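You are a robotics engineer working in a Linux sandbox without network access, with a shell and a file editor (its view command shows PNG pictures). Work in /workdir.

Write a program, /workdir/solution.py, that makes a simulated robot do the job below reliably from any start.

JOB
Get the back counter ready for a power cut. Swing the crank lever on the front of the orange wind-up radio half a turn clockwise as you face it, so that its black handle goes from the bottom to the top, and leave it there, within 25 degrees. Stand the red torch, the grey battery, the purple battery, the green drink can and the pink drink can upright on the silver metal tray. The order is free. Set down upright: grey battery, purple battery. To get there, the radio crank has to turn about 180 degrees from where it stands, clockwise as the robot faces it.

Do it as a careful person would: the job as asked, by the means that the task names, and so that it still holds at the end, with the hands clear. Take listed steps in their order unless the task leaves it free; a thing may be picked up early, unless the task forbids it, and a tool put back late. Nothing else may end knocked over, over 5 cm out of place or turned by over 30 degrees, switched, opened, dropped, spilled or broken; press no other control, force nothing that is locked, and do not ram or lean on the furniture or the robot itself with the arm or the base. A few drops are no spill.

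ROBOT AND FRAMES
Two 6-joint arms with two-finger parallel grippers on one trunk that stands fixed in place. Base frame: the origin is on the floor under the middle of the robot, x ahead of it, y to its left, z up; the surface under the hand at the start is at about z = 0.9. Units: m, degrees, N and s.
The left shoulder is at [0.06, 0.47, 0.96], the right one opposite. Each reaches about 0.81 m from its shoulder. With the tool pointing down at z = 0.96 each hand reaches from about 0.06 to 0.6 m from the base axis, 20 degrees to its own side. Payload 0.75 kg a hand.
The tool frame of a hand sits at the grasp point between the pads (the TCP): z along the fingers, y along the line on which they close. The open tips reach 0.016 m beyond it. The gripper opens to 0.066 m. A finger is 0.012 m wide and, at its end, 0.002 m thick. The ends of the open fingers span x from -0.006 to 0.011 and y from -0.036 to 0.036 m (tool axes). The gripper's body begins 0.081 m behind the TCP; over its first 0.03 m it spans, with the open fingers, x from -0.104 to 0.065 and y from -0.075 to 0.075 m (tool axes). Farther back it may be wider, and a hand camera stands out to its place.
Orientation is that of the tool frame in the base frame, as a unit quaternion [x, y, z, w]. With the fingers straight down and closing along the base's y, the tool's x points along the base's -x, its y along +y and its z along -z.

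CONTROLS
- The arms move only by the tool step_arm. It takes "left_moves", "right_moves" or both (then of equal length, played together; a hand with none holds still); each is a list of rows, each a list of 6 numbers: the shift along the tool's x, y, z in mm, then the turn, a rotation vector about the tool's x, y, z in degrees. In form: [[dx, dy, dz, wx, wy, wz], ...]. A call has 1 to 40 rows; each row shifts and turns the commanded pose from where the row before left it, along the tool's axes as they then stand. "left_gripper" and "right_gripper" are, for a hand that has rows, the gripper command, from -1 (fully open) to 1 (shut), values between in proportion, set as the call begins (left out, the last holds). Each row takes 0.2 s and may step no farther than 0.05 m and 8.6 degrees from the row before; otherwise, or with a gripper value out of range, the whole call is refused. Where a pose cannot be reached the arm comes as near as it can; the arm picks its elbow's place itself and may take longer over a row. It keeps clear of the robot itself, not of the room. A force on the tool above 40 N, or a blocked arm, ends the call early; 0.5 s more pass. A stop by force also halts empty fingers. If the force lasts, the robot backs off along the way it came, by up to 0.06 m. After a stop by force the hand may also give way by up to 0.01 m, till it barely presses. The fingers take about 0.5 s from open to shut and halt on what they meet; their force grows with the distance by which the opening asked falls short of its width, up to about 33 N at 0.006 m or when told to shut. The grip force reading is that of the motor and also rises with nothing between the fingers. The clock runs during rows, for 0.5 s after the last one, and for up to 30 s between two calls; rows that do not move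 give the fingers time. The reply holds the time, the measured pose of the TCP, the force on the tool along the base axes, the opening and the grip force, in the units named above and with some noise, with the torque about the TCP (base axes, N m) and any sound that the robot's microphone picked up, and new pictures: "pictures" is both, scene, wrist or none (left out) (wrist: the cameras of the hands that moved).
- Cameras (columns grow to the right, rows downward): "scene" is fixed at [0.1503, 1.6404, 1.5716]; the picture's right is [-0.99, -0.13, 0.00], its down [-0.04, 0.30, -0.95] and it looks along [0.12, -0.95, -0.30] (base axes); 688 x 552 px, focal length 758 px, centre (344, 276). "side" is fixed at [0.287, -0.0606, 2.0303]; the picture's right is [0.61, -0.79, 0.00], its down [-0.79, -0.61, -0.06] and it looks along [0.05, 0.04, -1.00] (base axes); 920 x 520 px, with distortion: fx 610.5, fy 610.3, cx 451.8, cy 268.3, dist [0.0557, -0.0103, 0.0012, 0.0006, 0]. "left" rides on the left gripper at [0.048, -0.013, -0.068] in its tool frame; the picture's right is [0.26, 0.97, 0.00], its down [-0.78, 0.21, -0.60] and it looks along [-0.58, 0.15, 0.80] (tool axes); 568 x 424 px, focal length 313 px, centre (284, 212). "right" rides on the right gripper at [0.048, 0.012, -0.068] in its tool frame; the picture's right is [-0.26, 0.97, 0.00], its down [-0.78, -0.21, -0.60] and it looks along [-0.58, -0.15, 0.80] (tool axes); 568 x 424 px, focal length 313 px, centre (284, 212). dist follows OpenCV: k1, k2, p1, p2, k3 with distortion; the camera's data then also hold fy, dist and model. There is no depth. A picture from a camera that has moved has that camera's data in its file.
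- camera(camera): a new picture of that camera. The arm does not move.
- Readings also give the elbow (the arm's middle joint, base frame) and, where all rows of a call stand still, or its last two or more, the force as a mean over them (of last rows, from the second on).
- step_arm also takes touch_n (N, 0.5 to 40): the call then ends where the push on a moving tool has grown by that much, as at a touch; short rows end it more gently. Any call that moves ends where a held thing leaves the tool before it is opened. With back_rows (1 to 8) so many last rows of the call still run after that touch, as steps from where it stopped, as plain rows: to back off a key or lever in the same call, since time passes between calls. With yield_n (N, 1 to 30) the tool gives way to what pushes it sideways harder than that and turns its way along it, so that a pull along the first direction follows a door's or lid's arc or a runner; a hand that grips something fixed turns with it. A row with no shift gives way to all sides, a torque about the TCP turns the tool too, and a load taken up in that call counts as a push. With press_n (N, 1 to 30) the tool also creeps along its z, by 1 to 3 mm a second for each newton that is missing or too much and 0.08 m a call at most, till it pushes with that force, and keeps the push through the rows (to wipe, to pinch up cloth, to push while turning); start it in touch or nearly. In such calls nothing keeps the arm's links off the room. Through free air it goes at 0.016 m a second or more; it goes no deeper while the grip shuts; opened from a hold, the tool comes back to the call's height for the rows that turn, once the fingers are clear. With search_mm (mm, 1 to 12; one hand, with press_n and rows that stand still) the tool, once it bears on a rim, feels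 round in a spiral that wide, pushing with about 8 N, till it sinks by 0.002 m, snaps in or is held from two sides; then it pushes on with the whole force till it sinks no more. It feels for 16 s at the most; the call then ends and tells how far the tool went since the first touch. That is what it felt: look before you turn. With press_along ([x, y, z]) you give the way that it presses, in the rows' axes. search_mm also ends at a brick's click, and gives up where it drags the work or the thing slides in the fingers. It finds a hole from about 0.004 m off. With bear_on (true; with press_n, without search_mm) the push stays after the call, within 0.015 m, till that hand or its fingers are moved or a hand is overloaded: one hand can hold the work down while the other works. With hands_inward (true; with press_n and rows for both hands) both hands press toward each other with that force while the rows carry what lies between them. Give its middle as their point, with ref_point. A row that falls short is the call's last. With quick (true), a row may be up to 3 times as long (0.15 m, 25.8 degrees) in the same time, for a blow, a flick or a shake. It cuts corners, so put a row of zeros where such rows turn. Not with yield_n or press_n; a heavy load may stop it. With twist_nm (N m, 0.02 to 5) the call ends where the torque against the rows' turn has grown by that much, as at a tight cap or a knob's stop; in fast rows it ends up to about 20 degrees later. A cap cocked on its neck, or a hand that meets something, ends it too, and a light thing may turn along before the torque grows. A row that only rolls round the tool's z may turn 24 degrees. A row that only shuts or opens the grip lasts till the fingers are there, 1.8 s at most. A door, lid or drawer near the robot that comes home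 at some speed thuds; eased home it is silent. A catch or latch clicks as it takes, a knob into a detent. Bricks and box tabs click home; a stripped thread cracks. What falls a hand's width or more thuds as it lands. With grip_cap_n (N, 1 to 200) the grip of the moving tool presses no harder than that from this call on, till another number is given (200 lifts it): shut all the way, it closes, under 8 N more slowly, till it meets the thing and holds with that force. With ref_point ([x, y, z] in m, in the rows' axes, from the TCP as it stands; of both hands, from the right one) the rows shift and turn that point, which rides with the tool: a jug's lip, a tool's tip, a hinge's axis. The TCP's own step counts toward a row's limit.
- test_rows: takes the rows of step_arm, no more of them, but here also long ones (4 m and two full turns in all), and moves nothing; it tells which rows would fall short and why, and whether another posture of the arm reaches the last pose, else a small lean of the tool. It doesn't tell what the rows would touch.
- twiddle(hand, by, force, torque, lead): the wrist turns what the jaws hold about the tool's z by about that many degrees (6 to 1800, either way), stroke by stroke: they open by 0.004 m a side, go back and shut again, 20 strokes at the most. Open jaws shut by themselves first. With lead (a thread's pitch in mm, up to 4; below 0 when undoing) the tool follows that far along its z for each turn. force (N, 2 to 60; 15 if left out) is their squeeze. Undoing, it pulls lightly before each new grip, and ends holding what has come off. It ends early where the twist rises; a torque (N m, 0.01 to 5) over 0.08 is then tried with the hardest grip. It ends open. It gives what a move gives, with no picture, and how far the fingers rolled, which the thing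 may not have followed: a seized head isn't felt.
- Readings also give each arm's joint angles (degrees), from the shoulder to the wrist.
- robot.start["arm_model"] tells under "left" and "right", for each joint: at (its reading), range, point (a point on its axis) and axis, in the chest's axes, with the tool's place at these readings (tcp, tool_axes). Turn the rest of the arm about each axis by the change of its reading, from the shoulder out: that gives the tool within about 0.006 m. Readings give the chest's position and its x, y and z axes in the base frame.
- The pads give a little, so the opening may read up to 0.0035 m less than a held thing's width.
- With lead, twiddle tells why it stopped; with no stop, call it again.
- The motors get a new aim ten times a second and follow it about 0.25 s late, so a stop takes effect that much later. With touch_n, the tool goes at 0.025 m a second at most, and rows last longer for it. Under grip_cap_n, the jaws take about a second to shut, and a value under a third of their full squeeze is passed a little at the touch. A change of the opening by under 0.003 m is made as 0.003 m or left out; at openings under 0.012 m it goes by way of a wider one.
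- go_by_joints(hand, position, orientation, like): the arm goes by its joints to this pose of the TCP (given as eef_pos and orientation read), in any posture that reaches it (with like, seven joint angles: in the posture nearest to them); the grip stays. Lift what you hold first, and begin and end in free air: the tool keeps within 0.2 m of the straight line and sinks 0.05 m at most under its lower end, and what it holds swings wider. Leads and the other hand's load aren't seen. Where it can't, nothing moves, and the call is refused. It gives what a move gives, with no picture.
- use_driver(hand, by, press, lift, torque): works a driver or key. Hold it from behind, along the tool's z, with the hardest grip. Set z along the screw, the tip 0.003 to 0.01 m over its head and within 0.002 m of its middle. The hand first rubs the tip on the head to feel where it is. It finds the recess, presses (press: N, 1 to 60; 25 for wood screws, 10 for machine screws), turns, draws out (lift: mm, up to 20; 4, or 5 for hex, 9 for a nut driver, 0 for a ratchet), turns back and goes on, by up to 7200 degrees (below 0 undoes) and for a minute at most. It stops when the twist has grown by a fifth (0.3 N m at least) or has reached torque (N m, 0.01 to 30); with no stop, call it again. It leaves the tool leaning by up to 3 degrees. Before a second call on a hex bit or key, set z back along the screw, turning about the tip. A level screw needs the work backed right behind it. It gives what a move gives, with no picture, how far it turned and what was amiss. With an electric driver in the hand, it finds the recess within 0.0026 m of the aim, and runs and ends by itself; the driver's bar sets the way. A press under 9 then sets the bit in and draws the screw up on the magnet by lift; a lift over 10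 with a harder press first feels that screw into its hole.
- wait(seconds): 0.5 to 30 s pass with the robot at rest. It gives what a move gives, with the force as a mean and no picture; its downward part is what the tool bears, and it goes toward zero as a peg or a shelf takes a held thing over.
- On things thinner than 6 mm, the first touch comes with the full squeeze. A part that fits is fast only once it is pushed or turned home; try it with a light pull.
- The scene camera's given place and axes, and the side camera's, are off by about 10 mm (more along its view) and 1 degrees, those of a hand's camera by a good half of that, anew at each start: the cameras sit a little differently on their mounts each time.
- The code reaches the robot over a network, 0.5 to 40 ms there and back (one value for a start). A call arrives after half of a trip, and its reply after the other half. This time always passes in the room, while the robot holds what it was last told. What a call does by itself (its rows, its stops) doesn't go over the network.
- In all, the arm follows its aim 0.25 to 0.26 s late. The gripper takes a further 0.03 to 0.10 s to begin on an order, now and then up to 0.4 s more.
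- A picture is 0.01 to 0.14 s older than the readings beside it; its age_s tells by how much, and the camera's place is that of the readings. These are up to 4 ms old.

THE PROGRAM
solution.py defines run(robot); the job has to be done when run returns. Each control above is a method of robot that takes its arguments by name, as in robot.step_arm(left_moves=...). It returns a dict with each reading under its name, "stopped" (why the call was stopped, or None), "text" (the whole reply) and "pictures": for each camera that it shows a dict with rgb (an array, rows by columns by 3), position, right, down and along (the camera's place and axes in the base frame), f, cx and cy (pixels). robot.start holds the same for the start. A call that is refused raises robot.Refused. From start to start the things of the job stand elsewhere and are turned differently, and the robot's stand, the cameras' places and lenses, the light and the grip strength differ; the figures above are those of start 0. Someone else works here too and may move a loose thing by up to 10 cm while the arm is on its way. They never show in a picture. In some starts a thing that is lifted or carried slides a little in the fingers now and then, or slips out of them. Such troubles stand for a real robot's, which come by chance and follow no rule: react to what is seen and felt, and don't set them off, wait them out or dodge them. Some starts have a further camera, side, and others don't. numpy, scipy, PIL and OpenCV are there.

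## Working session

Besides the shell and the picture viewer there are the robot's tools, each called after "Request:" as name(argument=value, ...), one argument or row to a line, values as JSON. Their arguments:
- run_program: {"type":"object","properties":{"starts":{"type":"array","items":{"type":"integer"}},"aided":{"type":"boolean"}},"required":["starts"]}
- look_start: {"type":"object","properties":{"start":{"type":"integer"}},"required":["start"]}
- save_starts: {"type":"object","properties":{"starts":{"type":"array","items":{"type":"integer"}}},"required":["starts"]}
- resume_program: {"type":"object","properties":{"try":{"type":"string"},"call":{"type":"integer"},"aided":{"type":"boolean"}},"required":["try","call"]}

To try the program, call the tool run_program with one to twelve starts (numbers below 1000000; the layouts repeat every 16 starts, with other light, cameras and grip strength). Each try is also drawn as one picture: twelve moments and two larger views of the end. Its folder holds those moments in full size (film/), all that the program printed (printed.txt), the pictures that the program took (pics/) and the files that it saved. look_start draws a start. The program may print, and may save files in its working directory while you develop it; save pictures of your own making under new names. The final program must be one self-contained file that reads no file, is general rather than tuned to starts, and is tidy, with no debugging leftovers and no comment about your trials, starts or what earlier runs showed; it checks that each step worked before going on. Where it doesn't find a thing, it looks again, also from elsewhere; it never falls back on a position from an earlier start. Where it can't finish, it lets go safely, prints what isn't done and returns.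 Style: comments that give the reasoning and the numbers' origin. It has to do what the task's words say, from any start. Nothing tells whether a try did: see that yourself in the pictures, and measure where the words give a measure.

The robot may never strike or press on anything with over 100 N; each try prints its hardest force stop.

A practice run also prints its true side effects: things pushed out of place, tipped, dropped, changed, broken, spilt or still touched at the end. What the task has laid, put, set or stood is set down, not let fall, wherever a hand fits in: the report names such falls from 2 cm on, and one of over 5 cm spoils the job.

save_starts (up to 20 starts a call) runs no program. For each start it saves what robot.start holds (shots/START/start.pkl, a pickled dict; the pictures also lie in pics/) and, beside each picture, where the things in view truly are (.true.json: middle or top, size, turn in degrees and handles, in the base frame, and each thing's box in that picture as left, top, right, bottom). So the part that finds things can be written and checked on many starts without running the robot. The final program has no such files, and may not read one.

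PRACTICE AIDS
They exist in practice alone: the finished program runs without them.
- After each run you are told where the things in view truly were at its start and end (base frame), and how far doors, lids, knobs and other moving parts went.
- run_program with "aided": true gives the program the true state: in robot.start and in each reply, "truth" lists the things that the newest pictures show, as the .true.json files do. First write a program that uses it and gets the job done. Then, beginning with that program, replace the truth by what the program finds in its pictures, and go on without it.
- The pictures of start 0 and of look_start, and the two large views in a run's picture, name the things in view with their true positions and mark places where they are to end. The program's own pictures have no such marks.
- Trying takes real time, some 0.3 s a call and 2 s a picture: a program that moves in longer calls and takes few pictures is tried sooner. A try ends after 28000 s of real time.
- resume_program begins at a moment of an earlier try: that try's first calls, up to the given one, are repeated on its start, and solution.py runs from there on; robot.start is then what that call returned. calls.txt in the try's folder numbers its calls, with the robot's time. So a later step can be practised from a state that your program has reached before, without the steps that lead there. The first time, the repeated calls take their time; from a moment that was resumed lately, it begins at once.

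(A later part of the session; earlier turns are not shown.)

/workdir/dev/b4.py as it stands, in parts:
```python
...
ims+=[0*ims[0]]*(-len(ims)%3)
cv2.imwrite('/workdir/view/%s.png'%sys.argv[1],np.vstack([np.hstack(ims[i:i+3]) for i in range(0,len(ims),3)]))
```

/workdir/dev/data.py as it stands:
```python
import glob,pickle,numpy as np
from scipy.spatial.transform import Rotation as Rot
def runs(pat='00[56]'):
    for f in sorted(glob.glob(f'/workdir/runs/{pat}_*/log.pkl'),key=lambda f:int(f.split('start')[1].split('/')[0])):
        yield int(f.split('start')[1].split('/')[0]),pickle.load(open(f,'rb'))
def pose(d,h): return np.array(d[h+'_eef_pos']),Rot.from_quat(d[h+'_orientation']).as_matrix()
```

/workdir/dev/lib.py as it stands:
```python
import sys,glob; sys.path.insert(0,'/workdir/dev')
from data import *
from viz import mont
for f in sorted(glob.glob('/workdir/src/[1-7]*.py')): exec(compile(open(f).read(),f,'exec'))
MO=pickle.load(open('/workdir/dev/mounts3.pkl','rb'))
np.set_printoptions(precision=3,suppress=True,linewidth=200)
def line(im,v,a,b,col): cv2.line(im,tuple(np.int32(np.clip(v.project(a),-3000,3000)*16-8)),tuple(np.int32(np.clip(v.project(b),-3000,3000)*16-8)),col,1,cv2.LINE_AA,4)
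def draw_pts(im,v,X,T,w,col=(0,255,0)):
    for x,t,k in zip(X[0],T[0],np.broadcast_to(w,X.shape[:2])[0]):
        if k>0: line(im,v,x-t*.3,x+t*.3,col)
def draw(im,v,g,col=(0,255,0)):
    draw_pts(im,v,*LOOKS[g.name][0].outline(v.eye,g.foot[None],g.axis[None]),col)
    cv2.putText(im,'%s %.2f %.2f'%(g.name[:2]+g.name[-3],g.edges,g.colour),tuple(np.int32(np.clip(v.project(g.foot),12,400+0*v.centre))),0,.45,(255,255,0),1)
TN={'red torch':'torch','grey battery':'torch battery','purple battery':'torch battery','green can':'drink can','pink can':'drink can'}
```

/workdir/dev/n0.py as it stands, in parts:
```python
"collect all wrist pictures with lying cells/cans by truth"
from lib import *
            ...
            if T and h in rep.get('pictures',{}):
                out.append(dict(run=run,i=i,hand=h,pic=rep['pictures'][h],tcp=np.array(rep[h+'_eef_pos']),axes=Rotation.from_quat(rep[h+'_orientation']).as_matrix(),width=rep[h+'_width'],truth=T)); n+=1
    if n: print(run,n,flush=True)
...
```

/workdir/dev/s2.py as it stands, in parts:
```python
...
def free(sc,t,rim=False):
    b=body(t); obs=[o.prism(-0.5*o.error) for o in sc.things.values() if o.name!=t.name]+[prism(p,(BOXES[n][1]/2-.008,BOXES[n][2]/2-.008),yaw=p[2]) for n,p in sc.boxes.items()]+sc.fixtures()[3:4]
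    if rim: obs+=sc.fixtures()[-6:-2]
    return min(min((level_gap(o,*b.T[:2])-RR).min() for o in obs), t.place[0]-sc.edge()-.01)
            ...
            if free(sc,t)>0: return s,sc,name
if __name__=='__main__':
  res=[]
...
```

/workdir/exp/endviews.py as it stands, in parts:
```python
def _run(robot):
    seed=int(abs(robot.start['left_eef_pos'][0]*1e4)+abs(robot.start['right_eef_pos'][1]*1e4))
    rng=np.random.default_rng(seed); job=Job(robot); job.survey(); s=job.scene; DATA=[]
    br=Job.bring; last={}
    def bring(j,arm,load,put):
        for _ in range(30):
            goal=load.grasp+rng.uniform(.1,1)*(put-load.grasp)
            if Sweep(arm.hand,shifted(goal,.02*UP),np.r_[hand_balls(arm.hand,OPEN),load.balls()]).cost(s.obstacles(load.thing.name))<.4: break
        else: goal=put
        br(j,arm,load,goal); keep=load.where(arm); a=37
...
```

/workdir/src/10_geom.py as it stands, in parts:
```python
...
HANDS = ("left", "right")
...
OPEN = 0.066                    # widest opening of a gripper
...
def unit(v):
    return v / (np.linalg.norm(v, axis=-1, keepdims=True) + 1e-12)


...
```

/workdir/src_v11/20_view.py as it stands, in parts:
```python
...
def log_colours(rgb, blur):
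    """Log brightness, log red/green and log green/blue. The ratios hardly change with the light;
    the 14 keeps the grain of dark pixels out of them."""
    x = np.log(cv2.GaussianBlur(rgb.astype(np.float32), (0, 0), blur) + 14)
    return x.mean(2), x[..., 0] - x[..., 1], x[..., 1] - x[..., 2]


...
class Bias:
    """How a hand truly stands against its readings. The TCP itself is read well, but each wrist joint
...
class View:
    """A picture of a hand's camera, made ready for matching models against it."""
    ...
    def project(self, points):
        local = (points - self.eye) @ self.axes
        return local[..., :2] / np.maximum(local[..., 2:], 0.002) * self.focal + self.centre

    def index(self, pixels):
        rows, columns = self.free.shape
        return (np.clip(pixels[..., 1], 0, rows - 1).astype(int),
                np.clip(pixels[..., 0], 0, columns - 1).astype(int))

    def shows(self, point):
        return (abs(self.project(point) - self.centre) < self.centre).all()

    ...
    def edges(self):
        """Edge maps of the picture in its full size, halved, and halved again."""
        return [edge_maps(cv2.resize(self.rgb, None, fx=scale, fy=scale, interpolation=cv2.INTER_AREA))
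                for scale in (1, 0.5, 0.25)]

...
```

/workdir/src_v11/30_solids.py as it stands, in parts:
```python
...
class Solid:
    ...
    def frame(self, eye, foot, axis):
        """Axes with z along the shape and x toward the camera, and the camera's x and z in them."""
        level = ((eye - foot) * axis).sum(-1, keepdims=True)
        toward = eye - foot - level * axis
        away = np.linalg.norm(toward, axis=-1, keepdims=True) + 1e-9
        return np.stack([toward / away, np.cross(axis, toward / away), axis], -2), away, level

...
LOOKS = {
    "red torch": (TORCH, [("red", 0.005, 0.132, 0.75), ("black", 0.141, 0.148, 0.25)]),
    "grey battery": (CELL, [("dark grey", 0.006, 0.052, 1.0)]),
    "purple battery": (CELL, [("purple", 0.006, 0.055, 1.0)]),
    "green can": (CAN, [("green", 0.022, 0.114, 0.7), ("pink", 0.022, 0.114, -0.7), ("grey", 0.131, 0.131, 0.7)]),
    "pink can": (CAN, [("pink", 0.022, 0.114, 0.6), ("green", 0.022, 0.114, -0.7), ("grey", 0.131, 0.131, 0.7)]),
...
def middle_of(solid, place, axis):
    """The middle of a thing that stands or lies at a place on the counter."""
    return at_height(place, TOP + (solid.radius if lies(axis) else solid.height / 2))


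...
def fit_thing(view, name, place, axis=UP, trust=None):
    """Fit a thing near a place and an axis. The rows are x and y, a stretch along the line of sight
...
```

Request:
run_program(
  starts=[1000,1001,1003,1004,1006,1007,1008,1011],
  aided=true,
)

```text
start 1000: the program ran to its end; ended at 485 s after 166 calls; force stops 0; side effects: can cherry tipped; drink can was let fall 4 cm into its place; picture: runs/046_start1000/film.png
truly, at the start (base frame, m): radio crank middle [0.707, 0.14, 0.961], turned to 0.0 degrees (shut 0.0, open 360.0); torch battery middle [0.504, -0.3, 0.93], turned 107.0 degrees; baking tray middle [0.484, -0.008, 0.909], turned -5.0 degrees; torch middle [0.334, -0.369, 0.975], turned 44.0 degrees; torch battery middle [0.467, -0.229, 0.93], turned -177.0 degrees; drink can middle [0.331, 0.406, 0.967], turned 176.0 degrees; drink can middle [0.42, 0.23, 0.967], turned 32.0 degrees; pod key middle [0.616, 0.494, 0.904], turned -90.0 degrees; pod key middle [0.616, 0.437, 0.904], turned -84.0 degrees
truly, at the end (base frame, m): radio crank middle [0.707, 0.14, 0.961], turned to 0.0 degrees (shut 0.0, open 360.0); torch battery middle [0.501, -0.216, 0.93], turned -160.0 degrees; baking tray middle [0.484, -0.008, 0.909], turned -5.0 degrees; torch middle [0.334, -0.369, 0.975], turned 44.0 degrees; torch battery middle [0.384, -0.031, 0.934], turned -103.0 degrees; drink can middle [0.351, 0.286, 0.967], turned 175.0 degrees; drink can middle [0.558, 0.02, 0.933], turned 157.0 degrees; pod key middle [0.616, 0.38, 0.904], turned -78.0 degrees; pod key middle [0.615, 0.324, 0.904], turned -72.0 degrees; pod key middle [0.616, 0.437, 0.904], turned -84.0 degrees
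truly, parts that move: radio crank turns from 0 (shut) to 360 (open) degrees: 0 at the start, 0 to 0 on the way, 0 at the end; wind-up radio power switch turns from 0 (shut) to 90 (open) degrees: 0 at the start, 0 to 0 on the way, 0 at the end; pod key cabinet door turns from 0 (shut) to 105 (open) degrees: 0 at the start, 0 to 0 on the way, 0 at the end
The pink can has slid 35 mm in the fingers.
Setback (pink can): dropped by the test
Setback (purple battery): dropped by the test
Setback (grey battery): dropped by the test
Setback (green can): dropped by the test
calls 167 time 485.4 cpu 107

start 1001: the program ran to its end; ended at 521 s after 167 calls; force stops 0; side effects: can cherry tipped; cell grey tipped; cell purple tipped; can cherry was dropped, not set down; torch battery was let fall 3 cm into its place; torch battery was let fall 3 cm into its place; picture: runs/046_start1001/film.png
truly, at the start (base frame, m): radio crank middle [0.657, 0.04, 0.961], turned to 0.0 degrees (shut 0.0, open 360.0); torch battery middle [0.464, -0.27, 0.93], turned -125.0 degrees; baking tray middle [0.453, -0.009, 0.909], turned 162.0 degrees; torch middle [0.442, -0.361, 0.975], turned 6.0 degrees; torch battery middle [0.54, -0.308, 0.93], turned 175.0 degrees; drink can middle [0.35, 0.389, 0.967], turned 136.0 degrees; drink can middle [0.479, 0.392, 0.967], turned 95.0 degrees; wind-up radio power switch middle [0.67, 0.15, 1.035], turned to 0.0 degrees (shut 0.0, open 90.0); pod key middle [0.612, 0.33, 0.904], turned -72.0 degrees
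truly, at the end (base frame, m): radio crank middle [0.657, 0.04, 0.961], turned to 0.0 degrees (shut 0.0, open 360.0); torch battery middle [0.477, -0.246, 0.917], turned -115.0 degrees; baking tray middle [0.453, -0.009, 0.909], turned 161.0 degrees; torch middle [0.442, -0.361, 0.975], turned 6.0 degrees; torch battery middle [0.521, -0.086, 0.921], turned 89.0 degrees; drink can middle [0.38, 0.246, 0.967], turned 80.0 degrees; drink can middle [0.428, 0.054, 0.933], turned 42.0 degrees; wind-up radio power switch middle [0.67, 0.15, 1.035], turned to 0.0 degrees (shut 0.0, open 90.0); pod key middle [0.612, 0.33, 0.904], turned -72.0 degrees; pod key middle [0.613, 0.386, 0.904], turned -78.0 degrees; pod key middle [0.613, 0.443, 0.904], turned -84.0 degrees
truly, parts that move: radio crank turns from 0 (shut) to 360 (open) degrees: 0 at the start, 0 to 0 on the way, 0 at the end; wind-up radio power switch turns from 0 (shut) to 90 (open) degrees: 0 at the start, 0 to 0 on the way, 0 at the end
Setback (grey battery): dropped by the test
Setback (green can): dropped by the test
Setback (purple battery): dropped by the test
Setback (pink can): dropped by the test
calls 168 time 521.0 cpu 121

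start 1003: the program ran to its end; ended at 567 s after 184 calls; force stops 0; side effects: can lime tipped; can cherry tipped; cell grey tipped; can cherry was dropped, not set down; torch battery was let fall 5 cm into its place; torch battery was let fall 3 cm into its place; picture: runs/046_start1003/film.png
truly, at the start (base frame, m): radio crank middle [0.707, -0.06, 0.961], turned to 0.0 degrees (shut 0.0, open 360.0); torch battery middle [0.504, -0.425, 0.93], turned -14.0 degrees; baking tray middle [0.481, -0.014, 0.909], turned 8.0 degrees; torch middle [0.474, -0.337, 0.975], turned -178.0 degrees; torch battery middle [0.547, -0.265, 0.93], turned -126.0 degrees; drink can middle [0.361, 0.348, 0.967], turned 121.0 degrees; drink can middle [0.393, 0.243, 0.967], turned 161.0 degrees; pod key middle [0.615, 0.265, 0.904], turned -72.0 degrees; pod key middle [0.616, 0.321, 0.904], turned -78.0 degrees
truly, at the end (base frame, m): radio crank middle [0.707, -0.06, 0.961], turned to 0.0 degrees (shut 0.0, open 360.0); torch battery middle [0.379, -0.094, 0.921], turned -24.0 degrees; baking tray middle [0.481, -0.014, 0.909], turned 8.0 degrees; torch middle [0.474, -0.337, 0.975], turned -178.0 degrees; torch battery middle [0.525, -0.167, 0.93], turned -120.0 degrees; drink can middle [0.429, 0.316, 0.929], turned 129.0 degrees; drink can middle [0.461, 0.156, 0.929], turned 89.0 degrees; pod key middle [0.615, 0.265, 0.904], turned -72.0 degrees; pod key middle [0.616, 0.321, 0.904], turned -78.0 degrees; pod key middle [0.616, 0.378, 0.904], turned -84.0 degrees; pod key middle [0.616, 0.435, 0.904], turned -90.0 degrees
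truly, parts that move: radio crank turns from 0 (shut) to 360 (open) degrees: 0 at the start, 0 to 0 on the way, 0 at the end; wind-up radio power switch turns from 0 (shut) to 90 (open) degrees: 0 at the start, 0 to 0 on the way, 0 at the end; pod key cabinet door turns from 0 (shut) to 105 (open) degrees: 0 at the start, 0 to 0 on the way, 0 at the end; petty cash box lid turns from 0 (shut) to 105 (open) degrees: -0 at the start, -0 to -0 on the way, -0 at the end; pitch eight post box door turns from 0 (shut) to 88 (open) degrees: 0 at the start, 0 to 0 on the way, 0 at the end
Setback (purple battery): dropped by the test
Setback (pink can): dropped by the test
Setback (grey battery): dropped by the test
Setback (grey battery): the grey battery is nowhere in sight
Setback (green can): dropped by the test
calls 185 time 567.4 cpu 139

start 1004: the program ran to its end; ended at 395 s after 138 calls; force stops 0; side effects: torch battery was let fall 3 cm into its place; torch battery was let fall 3 cm into its place; picture: runs/046_start1004/film.png
truly, at the start (base frame, m): radio crank middle [0.657, 0.14, 0.961], turned to 0.0 degrees (shut 0.0, open 360.0); torch battery middle [0.31, -0.302, 0.93], turned 109.0 degrees; baking tray middle [0.487, 0.164, 0.909], turned -178.0 degrees; torch middle [0.361, -0.21, 0.975], turned 24.0 degrees; torch battery middle [0.627, -0.199, 0.93], turned 52.0 degrees; drink can middle [0.319, 0.419, 0.967], turned 1.0 degrees; drink can middle [0.457, 0.412, 0.967], turned -74.0 degrees; wind-up radio power switch middle [0.67, 0.25, 1.035], turned to 0.0 degrees (shut 0.0, open 90.0); pod key middle [0.609, 0.43, 0.904], turned -72.0 degrees
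truly, at the end (base frame, m): radio crank middle [0.657, 0.14, 0.961], turned to 0.0 degrees (shut 0.0, open 360.0); torch battery middle [0.364, 0.093, 0.934], turned 91.0 degrees; baking tray middle [0.487, 0.164, 0.909], turned -178.0 degrees; torch middle [0.361, -0.21, 0.975], turned 24.0 degrees; torch battery middle [0.552, -0.072, 0.93], turned 96.0 degrees; drink can middle [0.357, 0.191, 0.971], turned 19.0 degrees; drink can middle [0.475, 0.333, 0.967], turned -36.0 degrees; pod key middle [0.609, 0.43, 0.904], turned -72.0 degrees; pod key middle [0.61, 0.486, 0.904], turned -78.0 degrees; wind-up radio power switch middle [0.67, 0.25, 1.035], turned to 0.0 degrees (shut 0.0, open 90.0); pod key middle [0.61, 0.543, 0.904], turned -84.0 degrees; pod key middle [0.61, 0.6, 0.904], turned -90.0 degrees
truly, parts that move: radio crank turns from 0 (shut) to 360 (open) degrees: 0 at the start, 0 to 0 on the way, 0 at the end; wind-up radio power switch turns from 0 (shut) to 90 (open) degrees: 0 at the start, 0 to 0 on the way, 0 at the end; pod key cabinet door turns from 0 (shut) to 105 (open) degrees: 0 at the start, 0 to 0 on the way, 0 at the end
Setback (purple battery): dropped by the test
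Setback (grey battery): dropped by the test
Setback (green can): dropped by the test
Setback (pink can): dropped by the test
calls 139 time 394.6 cpu 85

start 1006: the program ran to its end; ended at 464 s after 154 calls; force stops 0; side effects: can cherry tipped; cell purple tipped; can cherry was dropped, not set down; drink can was let fall 6 cm into its place; picture: runs/046_start1006/film.png
truly, at the start (base frame, m): radio crank middle [0.657, 0.14, 0.961], turned to 0.0 degrees (shut 0.0, open 360.0); torch battery middle [0.566, -0.308, 0.93], turned 165.0 degrees; baking tray middle [0.44, 0.099, 0.909], turned 149.0 degrees; torch middle [0.411, -0.17, 0.975], turned -66.0 degrees; torch battery middle [0.483, -0.176, 0.93], turned 82.0 degrees; drink can middle [0.37, 0.519, 0.967], turned -3.0 degrees; drink can middle [0.547, 0.45, 0.967], turned 97.0 degrees; wind-up radio power switch middle [0.67, 0.25, 1.035], turned to 0.0 degrees (shut 0.0, open 90.0)
truly, at the end (base frame, m): radio crank middle [0.657, 0.14, 0.961], turned to 0.0 degrees (shut 0.0, open 360.0); torch battery middle [0.436, 0.016, 0.934], turned -70.0 degrees; baking tray middle [0.44, 0.099, 0.909], turned 149.0 degrees; torch middle [0.411, -0.17, 0.975], turned -66.0 degrees; torch battery middle [0.439, 0.22, 0.92], turned -105.0 degrees; drink can middle [0.319, 0.114, 0.971], turned -16.0 degrees; drink can middle [0.564, 0.303, 0.929], turned 73.0 degrees; wind-up radio power switch middle [0.67, 0.25, 1.035], turned to 0.0 degrees (shut 0.0, open 90.0)
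truly, parts that move: radio crank turns from 0 (shut) to 360 (open) degrees: 0 at the start, 0 to 0 on the way, 0 at the end; wind-up radio power switch turns from 0 (shut) to 90 (open) degrees: 0 at the start, 0 to 0 on the way, 0 at the end; pod key cabinet door turns from 0 (shut) to 105 (open) degrees: 0 at the start, 0 to 0 on the way, 0 at the end
Setback (purple battery): dropped by the test
Setback (grey battery): dropped by the test
Setback (pink can): dropped by the test
Setback (green can): dropped by the test
calls 155 time 463.8 cpu 112

start 1007: the program ran to its end; ended at 559 s after 182 calls; force stops 0; side effects: can cherry tipped; cell grey tipped; can cherry was dropped, not set down; cell grey was dropped, not set down; torch battery was let fall 5 cm into its place; torch battery was let fall 3 cm into its place; picture: runs/046_start1007/film.png
truly, at the start (base frame, m): radio crank middle [0.707, -0.16, 0.961], turned to 0.0 degrees (shut 0.0, open 360.0); torch battery middle [0.517, -0.389, 0.93], turned -53.0 degrees; baking tray middle [0.477, -0.062, 0.909], turned -12.0 degrees; torch middle [0.419, -0.373, 0.975], turned 103.0 degrees; torch battery middle [0.624, -0.378, 0.93], turned -148.0 degrees; drink can middle [0.474, 0.19, 0.967], turned 5.0 degrees; drink can middle [0.447, 0.311, 0.967], turned -8.0 degrees; pod key middle [0.616, 0.436, 0.904], turned -90.0 degrees; pod key middle [0.616, 0.379, 0.904], turned -84.0 degrees; pod key middle [0.616, 0.322, 0.904], turned -78.0 degrees; pod key middle [0.615, 0.266, 0.904], turned -72.0 degrees; petty cash box lid middle [0.723, 0.62, 0.976], turned to -0.0 degrees (shut 0.0, open 105.0); petty cash box middle [0.725, 0.62, 0.926], turned -90.0 degrees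; wind-up radio power switch middle [0.72, -0.05, 1.035], turned to 0.0 degrees (shut 0.0, open 90.0)
truly, at the end (base frame, m): radio crank middle [0.707, -0.16, 0.961], turned to 0.0 degrees (shut 0.0, open 360.0); torch battery middle [0.548, -0.119, 0.921], turned -36.0 degrees; baking tray middle [0.477, -0.062, 0.909], turned -12.0 degrees; torch middle [0.419, -0.373, 0.975], turned 103.0 degrees; torch battery middle [0.621, -0.307, 0.93], turned -116.0 degrees; drink can middle [0.499, 0.181, 0.967], turned -38.0 degrees; drink can middle [0.382, 0.017, 0.933], turned 34.0 degrees; pod key middle [0.615, 0.266, 0.904], turned -72.0 degrees; pod key middle [0.616, 0.322, 0.904], turned -78.0 degrees; pod key middle [0.616, 0.379, 0.904], turned -84.0 degrees; wind-up radio power switch middle [0.72, -0.05, 1.035], turned to 0.0 degrees (shut 0.0, open 90.0); pod key middle [0.616, 0.436, 0.904], turned -90.0 degrees
truly, parts that move: radio crank turns from 0 (shut) to 360 (open) degrees: 0 at the start, 0 to 0 on the way, 0 at the end; petty cash box lid turns from 0 (shut) to 105 (open) degrees: -0 at the start, -0 to -0 on the way, -0 at the end; wind-up radio power switch turns from 0 (shut) to 90 (open) degrees: 0 at the start, 0 to 0 on the way, 0 at the end; pod key cabinet door turns from 0 (shut) to 105 (open) degrees: 0 at the start, 0 to 0 on the way, 0 at the end; pitch eight post box door turns from 0 (shut) to 88 (open) degrees: 0 at the start, 0 to 0 on the way, 0 at the end
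Setback (green can): dropped by the test
Setback (grey battery): dropped by the test
Setback (grey battery): the grey battery is nowhere in sight
Setback (purple battery): dropped by the test
Setback (pink can): dropped by the test
calls 183 time 559.3 cpu 134

start 1008: the program ran to its end; ended at 393 s after 129 calls; force stops 0; side effects: cell grey tipped; torch battery was let fall 4 cm into its place; picture: runs/046_start1008/film.png
truly, at the start (base frame, m): radio crank middle [0.657, 0.09, 0.961], turned to 0.0 degrees (shut 0.0, open 360.0); torch battery middle [0.308, -0.386, 0.93], turned -103.0 degrees; baking tray middle [0.475, 0.037, 0.909], turned 82.0 degrees; torch middle [0.38, -0.243, 0.975], turned 52.0 degrees; torch battery middle [0.503, -0.314, 0.93], turned 45.0 degrees; drink can middle [0.364, 0.408, 0.967], turned 133.0 degrees; drink can middle [0.368, 0.303, 0.967], turned -91.0 degrees; pod key middle [0.565, 0.309, 0.904], turned -72.0 degrees; wind-up radio power switch middle [0.67, 0.2, 1.035], turned to 0.0 degrees (shut 0.0, open 90.0); pod key middle [0.566, 0.365, 0.904], turned -78.0 degrees
truly, at the end (base frame, m): radio crank middle [0.657, 0.09, 0.961], turned to 0.0 degrees (shut 0.0, open 360.0); torch battery middle [0.348, -0.309, 0.917], turned -75.0 degrees; baking tray middle [0.475, 0.037, 0.909], turned 82.0 degrees; torch middle [0.38, -0.243, 0.975], turned 52.0 degrees; torch battery middle [0.488, -0.252, 0.93], turned 44.0 degrees; drink can middle [0.388, 0.299, 0.967], turned 167.0 degrees; drink can middle [0.461, 0.041, 0.971], turned -95.0 degrees; pod key middle [0.566, 0.365, 0.904], turned -78.0 degrees; pod key middle [0.565, 0.309, 0.904], turned -72.0 degrees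; pod key middle [0.566, 0.422, 0.904], turned -84.0 degrees; pod key middle [0.566, 0.479, 0.904], turned -90.0 degrees; wind-up radio power switch middle [0.67, 0.2, 1.035], turned to 0.0 degrees (shut 0.0, open 90.0)
truly, parts that move: radio crank turns from 0 (shut) to 360 (open) degrees: 0 at the start, 0 to 0 on the way, 0 at the end; wind-up radio power switch turns from 0 (shut) to 90 (open) degrees: 0 at the start, 0 to 0 on the way, 0 at the end
Setback (pink can): dropped by the test
Setback (grey battery): dropped by the test
Setback (green can): dropped by the test
calls 130 time 392.8 cpu 97

start 1011: the program ran to its end; ended at 495 s after 168 calls; force stops 0; side effects: cell grey tipped; cell purple tipped; torch battery was let fall 3 cm into its place; torch battery was let fall 3 cm into its place; drink can was let fall 3 cm into its place; picture: runs/046_start1011/film.png
truly, at the start (base frame, m): radio crank middle [0.657, 0.09, 0.961], turned to 0.0 degrees (shut 0.0, open 360.0); torch battery middle [0.412, -0.322, 0.93], turned 139.0 degrees; baking tray middle [0.458, 0.031, 0.909], turned 15.0 degrees; torch middle [0.35, -0.215, 0.975], turned -152.0 degrees; torch battery middle [0.571, -0.219, 0.93], turned -39.0 degrees; drink can middle [0.386, 0.47, 0.967], turned -135.0 degrees; drink can middle [0.451, 0.289, 0.967], turned 16.0 degrees; pod key middle [0.533, 0.38, 0.904], turned -72.0 degrees; wind-up radio power switch middle [0.67, 0.2, 1.035], turned to 0.0 degrees (shut 0.0, open 90.0); pod key middle [0.534, 0.436, 0.904], turned -78.0 degrees; pod key middle [0.534, 0.493, 0.904], turned -84.0 degrees
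truly, at the end (base frame, m): radio crank middle [0.657, 0.09, 0.961], turned to 0.0 degrees (shut 0.0, open 360.0); torch battery middle [0.435, -0.053, 0.921], turned 141.0 degrees; baking tray middle [0.458, 0.031, 0.909], turned 15.0 degrees; torch middle [0.35, -0.215, 0.975], turned -152.0 degrees; torch battery middle [0.538, -0.178, 0.917], turned -49.0 degrees; drink can middle [0.412, 0.253, 0.967], turned 153.0 degrees; drink can middle [0.513, 0.05, 0.971], turned 24.0 degrees; pod key middle [0.533, 0.38, 0.904], turned -72.0 degrees; pod key middle [0.534, 0.436, 0.904], turned -78.0 degrees; pod key middle [0.534, 0.493, 0.904], turned -84.0 degrees; pod key middle [0.534, 0.55, 0.904], turned -90.0 degrees; wind-up radio power switch middle [0.67, 0.2, 1.035], turned to 0.0 degrees (shut 0.0, open 90.0)
truly, parts that move: radio crank turns from 0 (shut) to 360 (open) degrees: 0 at the start, 0 to 0 on the way, 0 at the end; wind-up radio power switch turns from 0 (shut) to 90 (open) degrees: 0 at the start, 0 to 0 on the way, 0 at the end; pod key cabinet door turns from 0 (shut) to 105 (open) degrees: 0 at the start, 0 to 0 on the way, 0 at the end; petty cash box lid turns from 0 (shut) to 105 (open) degrees: -0 at the start, -0 to -0 on the way, -0 at the end
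Setback (grey battery): dropped by the test
Setback (grey battery): the grey battery is nowhere in sight
Setback (purple battery): dropped by the test
Setback (pink can): dropped by the test
Setback (green can): dropped by the test
calls 169 time 494.7 cpu 124
```

```bash
cd /workdir/dev && cat > n2.py <<'E'
from lib import *
def load(pat='04[6-9]*'):
    D=[]
    for f in sorted(glob.glob('/workdir/runs/%s/ends.pkl'%pat)):
        for d in pickle.load(open(f,'rb')): d['run']=f.split('/')[-2]; D.append(d)
    return D
def view_of(d):
    b=Bias(d['hand']); b.__dict__.update(d['bias']); return View(d['pic'],d['pose'],OPEN,b)
def crop(v,c,size,n=220):
    r=np.linalg.norm(c-v.eye); s=size*v.focal/r; u=v.project(c)
    return cv2.warpAffine(v.rgb,np.array([[1,0,s-u[0]],[0,1,s-u[1]]])*n/2/s,(n,n),flags=cv2.INTER_CUBIC)
def sheet(ims,n=9,f='a'):
    ims=ims+[0*ims[0]]*(-len(ims)%n)
    cv2.imwrite('/workdir/view/%s.png'%f,np.vstack([np.hstack(ims[i:i+n]) for i in range(0,len(ims),n)])[...,::-1])
if __name__=='__main__':
    ims=[]
    for k,d in enumerate(load()):
        v=view_of(d); so=LOOKS[d['name']][0]
        im=crop(v,middle_of(so,d['place'],d['axis']),so.height*.7+.01)
        toward=d['axis']@(v.eye-d['place'])>0
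        cv2.putText(im,'%d %s %s %s %s'%(k,d['run'][-4:],d['kind'][0],'TOP' if toward else 'FOOT','%.2f'%d['seen'][2] if d['seen'] else '-'),(2,14),0,.5,(0,255,255),2); ims.append(im)
    print(len(ims)); sheet(ims)
E
python n2.py
```

```text
48
```

View /workdir/view/a.png

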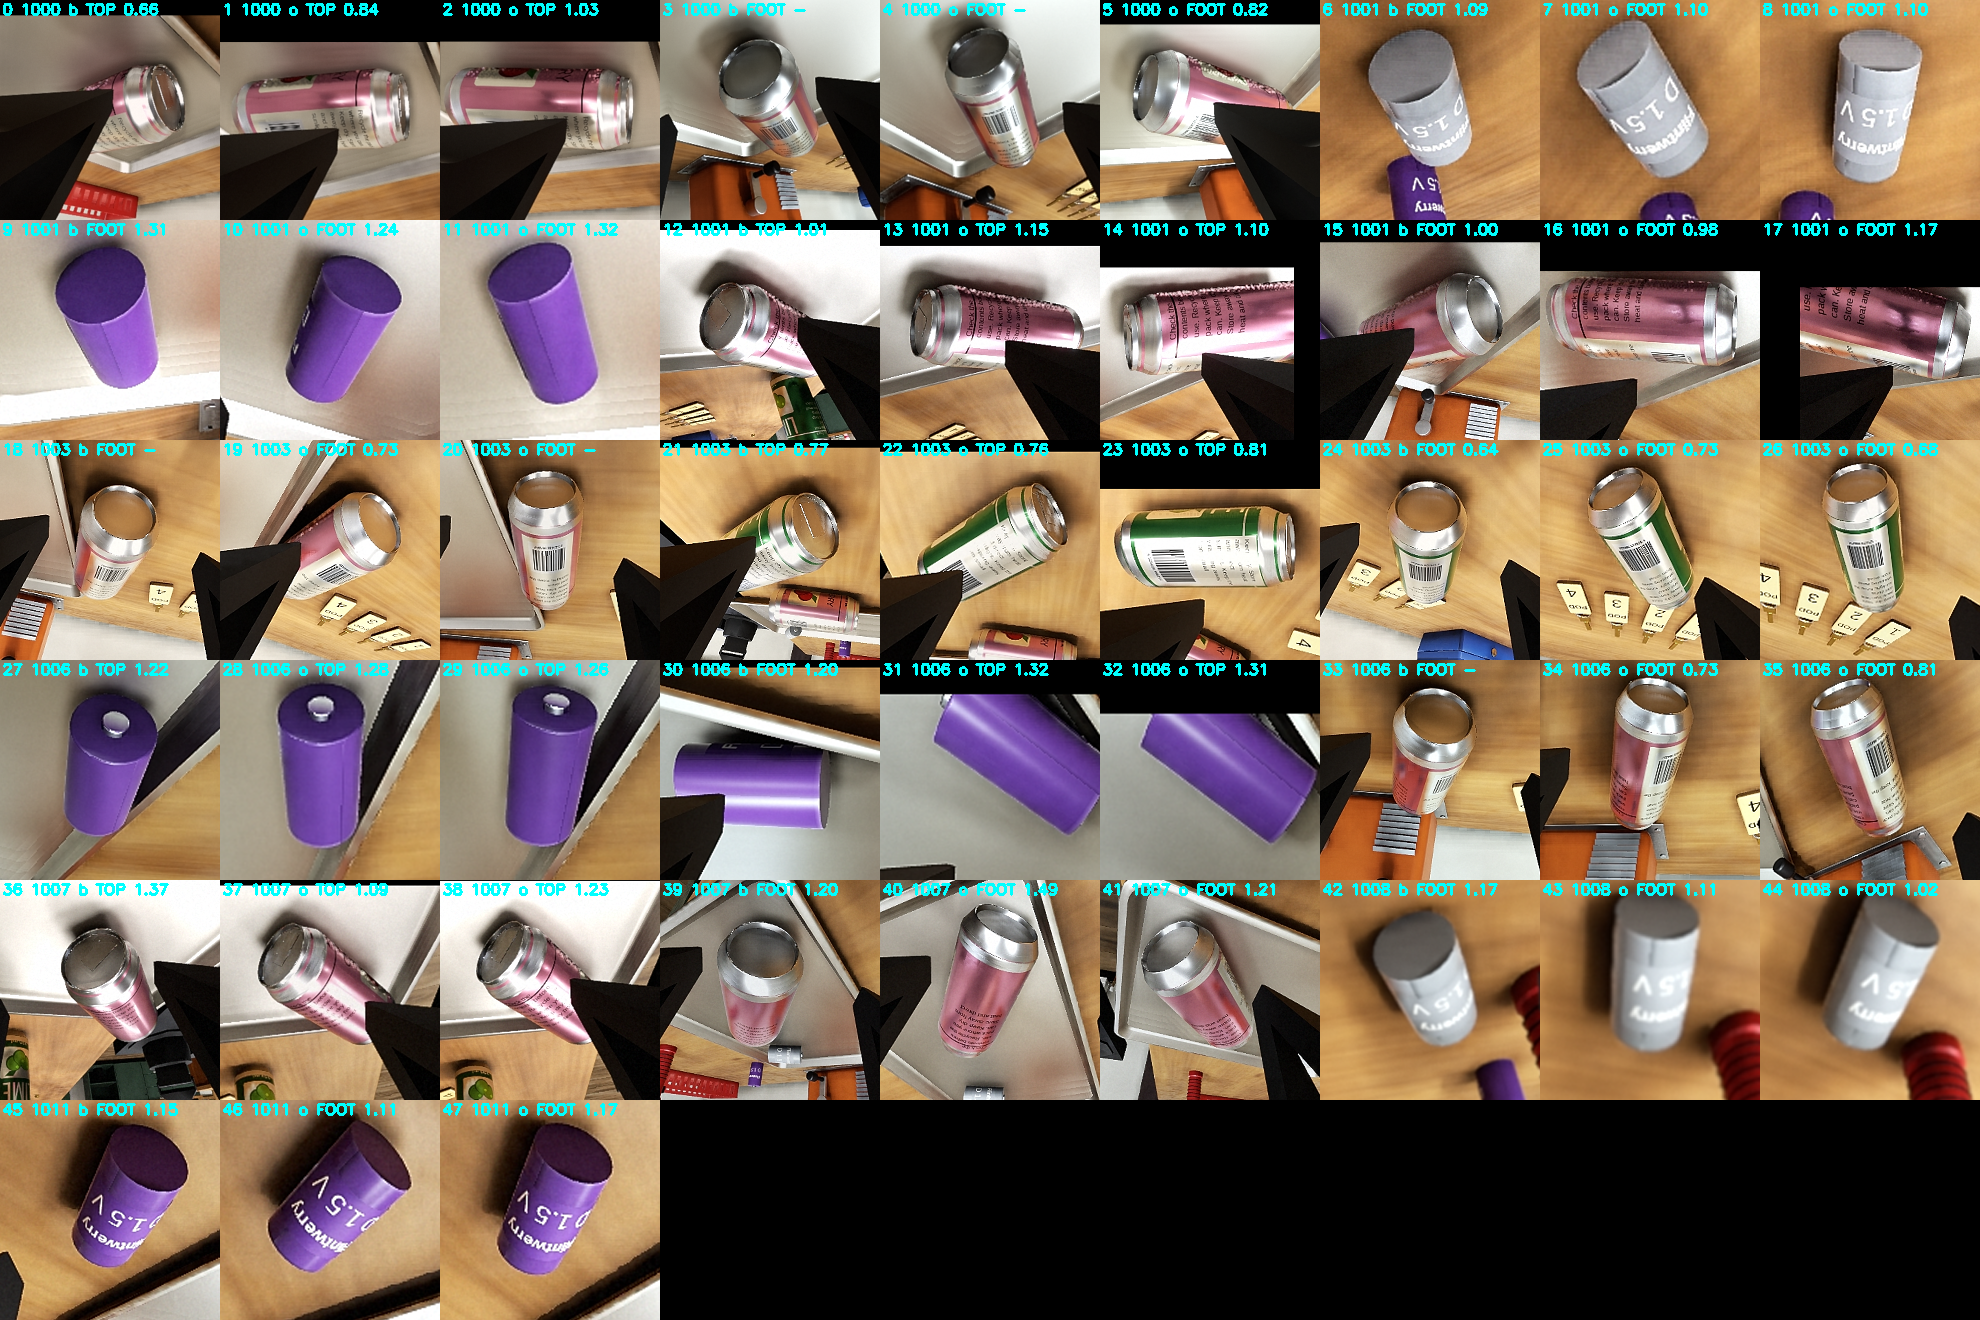

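```bash
cd /workdir/dev && cat > n3.py <<'E'
from n2 import *
ims=[]
for k,d in enumerate(load()):
    v=view_of(d); so=LOOKS[d['name']][0]
    g=fit_thing(v,d['name'],d['place'],d['axis'],d['error']+.005)
    mid=g.foot+g.axis*so.height/2; way=np.sign(g.axis@(v.eye-mid)); end=mid+way*g.axis*so.height/2
    facing=unit(v.eye-end)@g.axis*way
    if facing<.35: continue
    fr=so.frame(v.eye,end,g.axis*way)[0]
    a,b=np.mgrid[-1:1:41j,-1:1:41j]
    P=end+so.radius*(a[...,None]*fr[0]+b[...,None]*fr[1]); ij=v.index(v.project(P))
    L=log_colours(v.rgb,1.0)[0]; H=L-cv2.GaussianBlur(L,(0,0),4)
    inner=np.hypot(a,b)<.5
    E=v.edges()[0][0].max(0).astype(np.float32)
    l=L[ij][inner]; A=np.c_[np.ones(inner.sum()),a[inner],b[inner]]; res=l-A@np.linalg.lstsq(A,l,rcond=None)[0]
    print(k,d['name'][:10],'TOP ' if way>0 else 'foot','facing %.2f score %.2f'%(facing,g.score),'res %.3f hp %.4f edge %.3f'%(res.std(),H[ij][inner].std(),E[ij][inner].mean()))
    im=cv2.resize(v.rgb[ij],(164,164)); cv2.circle(im,(82,82),40,(0,255,0)); cv2.putText(im,str(k),(2,14),0,.5,(0,255,255),2); ims.append(im)
sheet(ims,11)
E
python n3.py; cat > n4.py <<'E'
from n2 import *
ims=[]; out=[]
for run in ('046_start1003','046_start1007','046_start1011'):
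    L=pickle.load(open('/workdir/runs/%s/log.pkl'%run,'rb')); n=0
    for i,(name,kw,rep) in enumerate(L):
        for h in HANDS:
            if h not in rep.get('pictures',{}): continue
            for t in rep.get('truth') or []:
                if t['name']=='torch battery' and t['tilt']>60 and t['centre'][2]>.919:
                    v=View(rep['pictures'][h],(np.array(rep[h+'_eef_pos']),Rotation.from_quat(rep[h+'_orientation']).as_matrix()),rep[h+'_width'],Bias(h)); c=np.array(t['centre'])
                    if not v.shows(c) or not v.free[v.index(v.project(c))] or n>=9: continue
                    n+=1; a=np.radians(t['yaw']+90); g=fit_thing(v,'grey battery',c,np.array([np.cos(a),np.sin(a),0]))
                    im=crop(v,c,.08); cv2.putText(im,'%s %d e%.2f c%.2f s%.2f'%(run[-2:],i,g.edges,g.colour,g.score),(2,14),0,.45,(0,0,255),1); ims.append(im)
sheet(ims,9,'b')
E
python n4.py
```

```text
0 pink can TOP  facing 0.48 score 0.65 res 0.299 hp 0.1797 edge 0.230
3 pink can foot facing 0.72 score 0.52 res 0.027 hp 0.0160 edge 0.066
4 pink can foot facing 0.63 score 0.51 res 0.058 hp 0.0354 edge 0.101
6 grey batte foot facing 0.74 score 1.09 res 0.021 hp 0.0109 edge 0.035
7 grey batte foot facing 0.52 score 1.10 res 0.018 hp 0.0132 edge 0.084
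8 grey batte foot facing 0.46 score 1.10 res 0.011 hp 0.0113 edge 0.054
9 purple bat foot facing 0.75 score 1.31 res 0.016 hp 0.0128 edge 0.064
10 purple bat foot facing 0.52 score 1.24 res 0.015 hp 0.0123 edge 0.062
11 purple bat foot facing 0.54 score 1.32 res 0.016 hp 0.0138 edge 0.088
12 pink can TOP  facing 0.61 score 1.04 res 0.059 hp 0.0337 edge 0.101
15 pink can foot facing 0.56 score 0.87 res 0.200 hp 0.0452 edge 0.189
18 pink can foot facing 0.77 score 0.60 res 0.053 hp 0.0122 edge 0.049
19 pink can foot facing 0.60 score 0.74 res 0.056 hp 0.0217 edge 0.090
20 pink can foot facing 0.57 score 0.61 res 0.084 hp 0.0390 edge 0.197
21 green can TOP  facing 0.60 score 0.77 res 0.118 hp 0.0797 edge 0.191
22 green can TOP  facing 0.35 score 0.75 res 0.164 hp 0.1336 edge 0.252
24 green can foot facing 0.73 score 0.63 res 0.034 hp 0.0129 edge 0.067
25 green can foot facing 0.46 score 0.73 res 0.047 hp 0.0483 edge 0.157
26 green can foot facing 0.55 score 0.67 res 0.036 hp 0.0385 edge 0.157
27 purple bat TOP  facing 0.73 score 1.22 res 0.426 hp 0.2501 edge 0.364
28 purple bat TOP  facing 0.62 score 1.28 res 0.392 hp 0.3022 edge 0.318
29 purple bat TOP  facing 0.48 score 1.26 res 0.423 hp 0.2855 edge 0.327
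33 pink can foot facing 0.72 score 0.53 res 0.098 hp 0.0205 edge 0.135
34 pink can foot facing 0.49 score 0.73 res 0.117 hp 0.0592 edge 0.269
36 pink can TOP  facing 0.75 score 1.37 res 0.066 hp 0.0357 edge 0.118
37 pink can TOP  facing 0.52 score 1.10 res 0.083 hp 0.0723 edge 0.157
38 pink can TOP  facing 0.49 score 1.22 res 0.148 hp 0.0823 edge 0.164
39 pink can foot facing 0.74 score 1.20 res 0.077 hp 0.0230 edge 0.079
40 pink can foot facing 0.40 score 1.49 res 0.089 hp 0.0483 edge 0.188
41 pink can foot facing 0.53 score 1.19 res 0.126 hp 0.0401 edge 0.157
42 grey batte foot facing 0.73 score 1.17 res 0.008 hp 0.0101 edge 0.025
43 grey batte foot facing 0.53 score 1.11 res 0.013 hp 0.0104 edge 0.165
44 grey batte foot facing 0.45 score 1.02 res 0.008 hp 0.0122 edge 0.079
45 purple bat foot facing 0.61 score 1.15 res 0.021 hp 0.0190 edge 0.088
47 purple bat foot facing 0.54 score 1.17 res 0.020 hp 0.0193 edge 0.098
```

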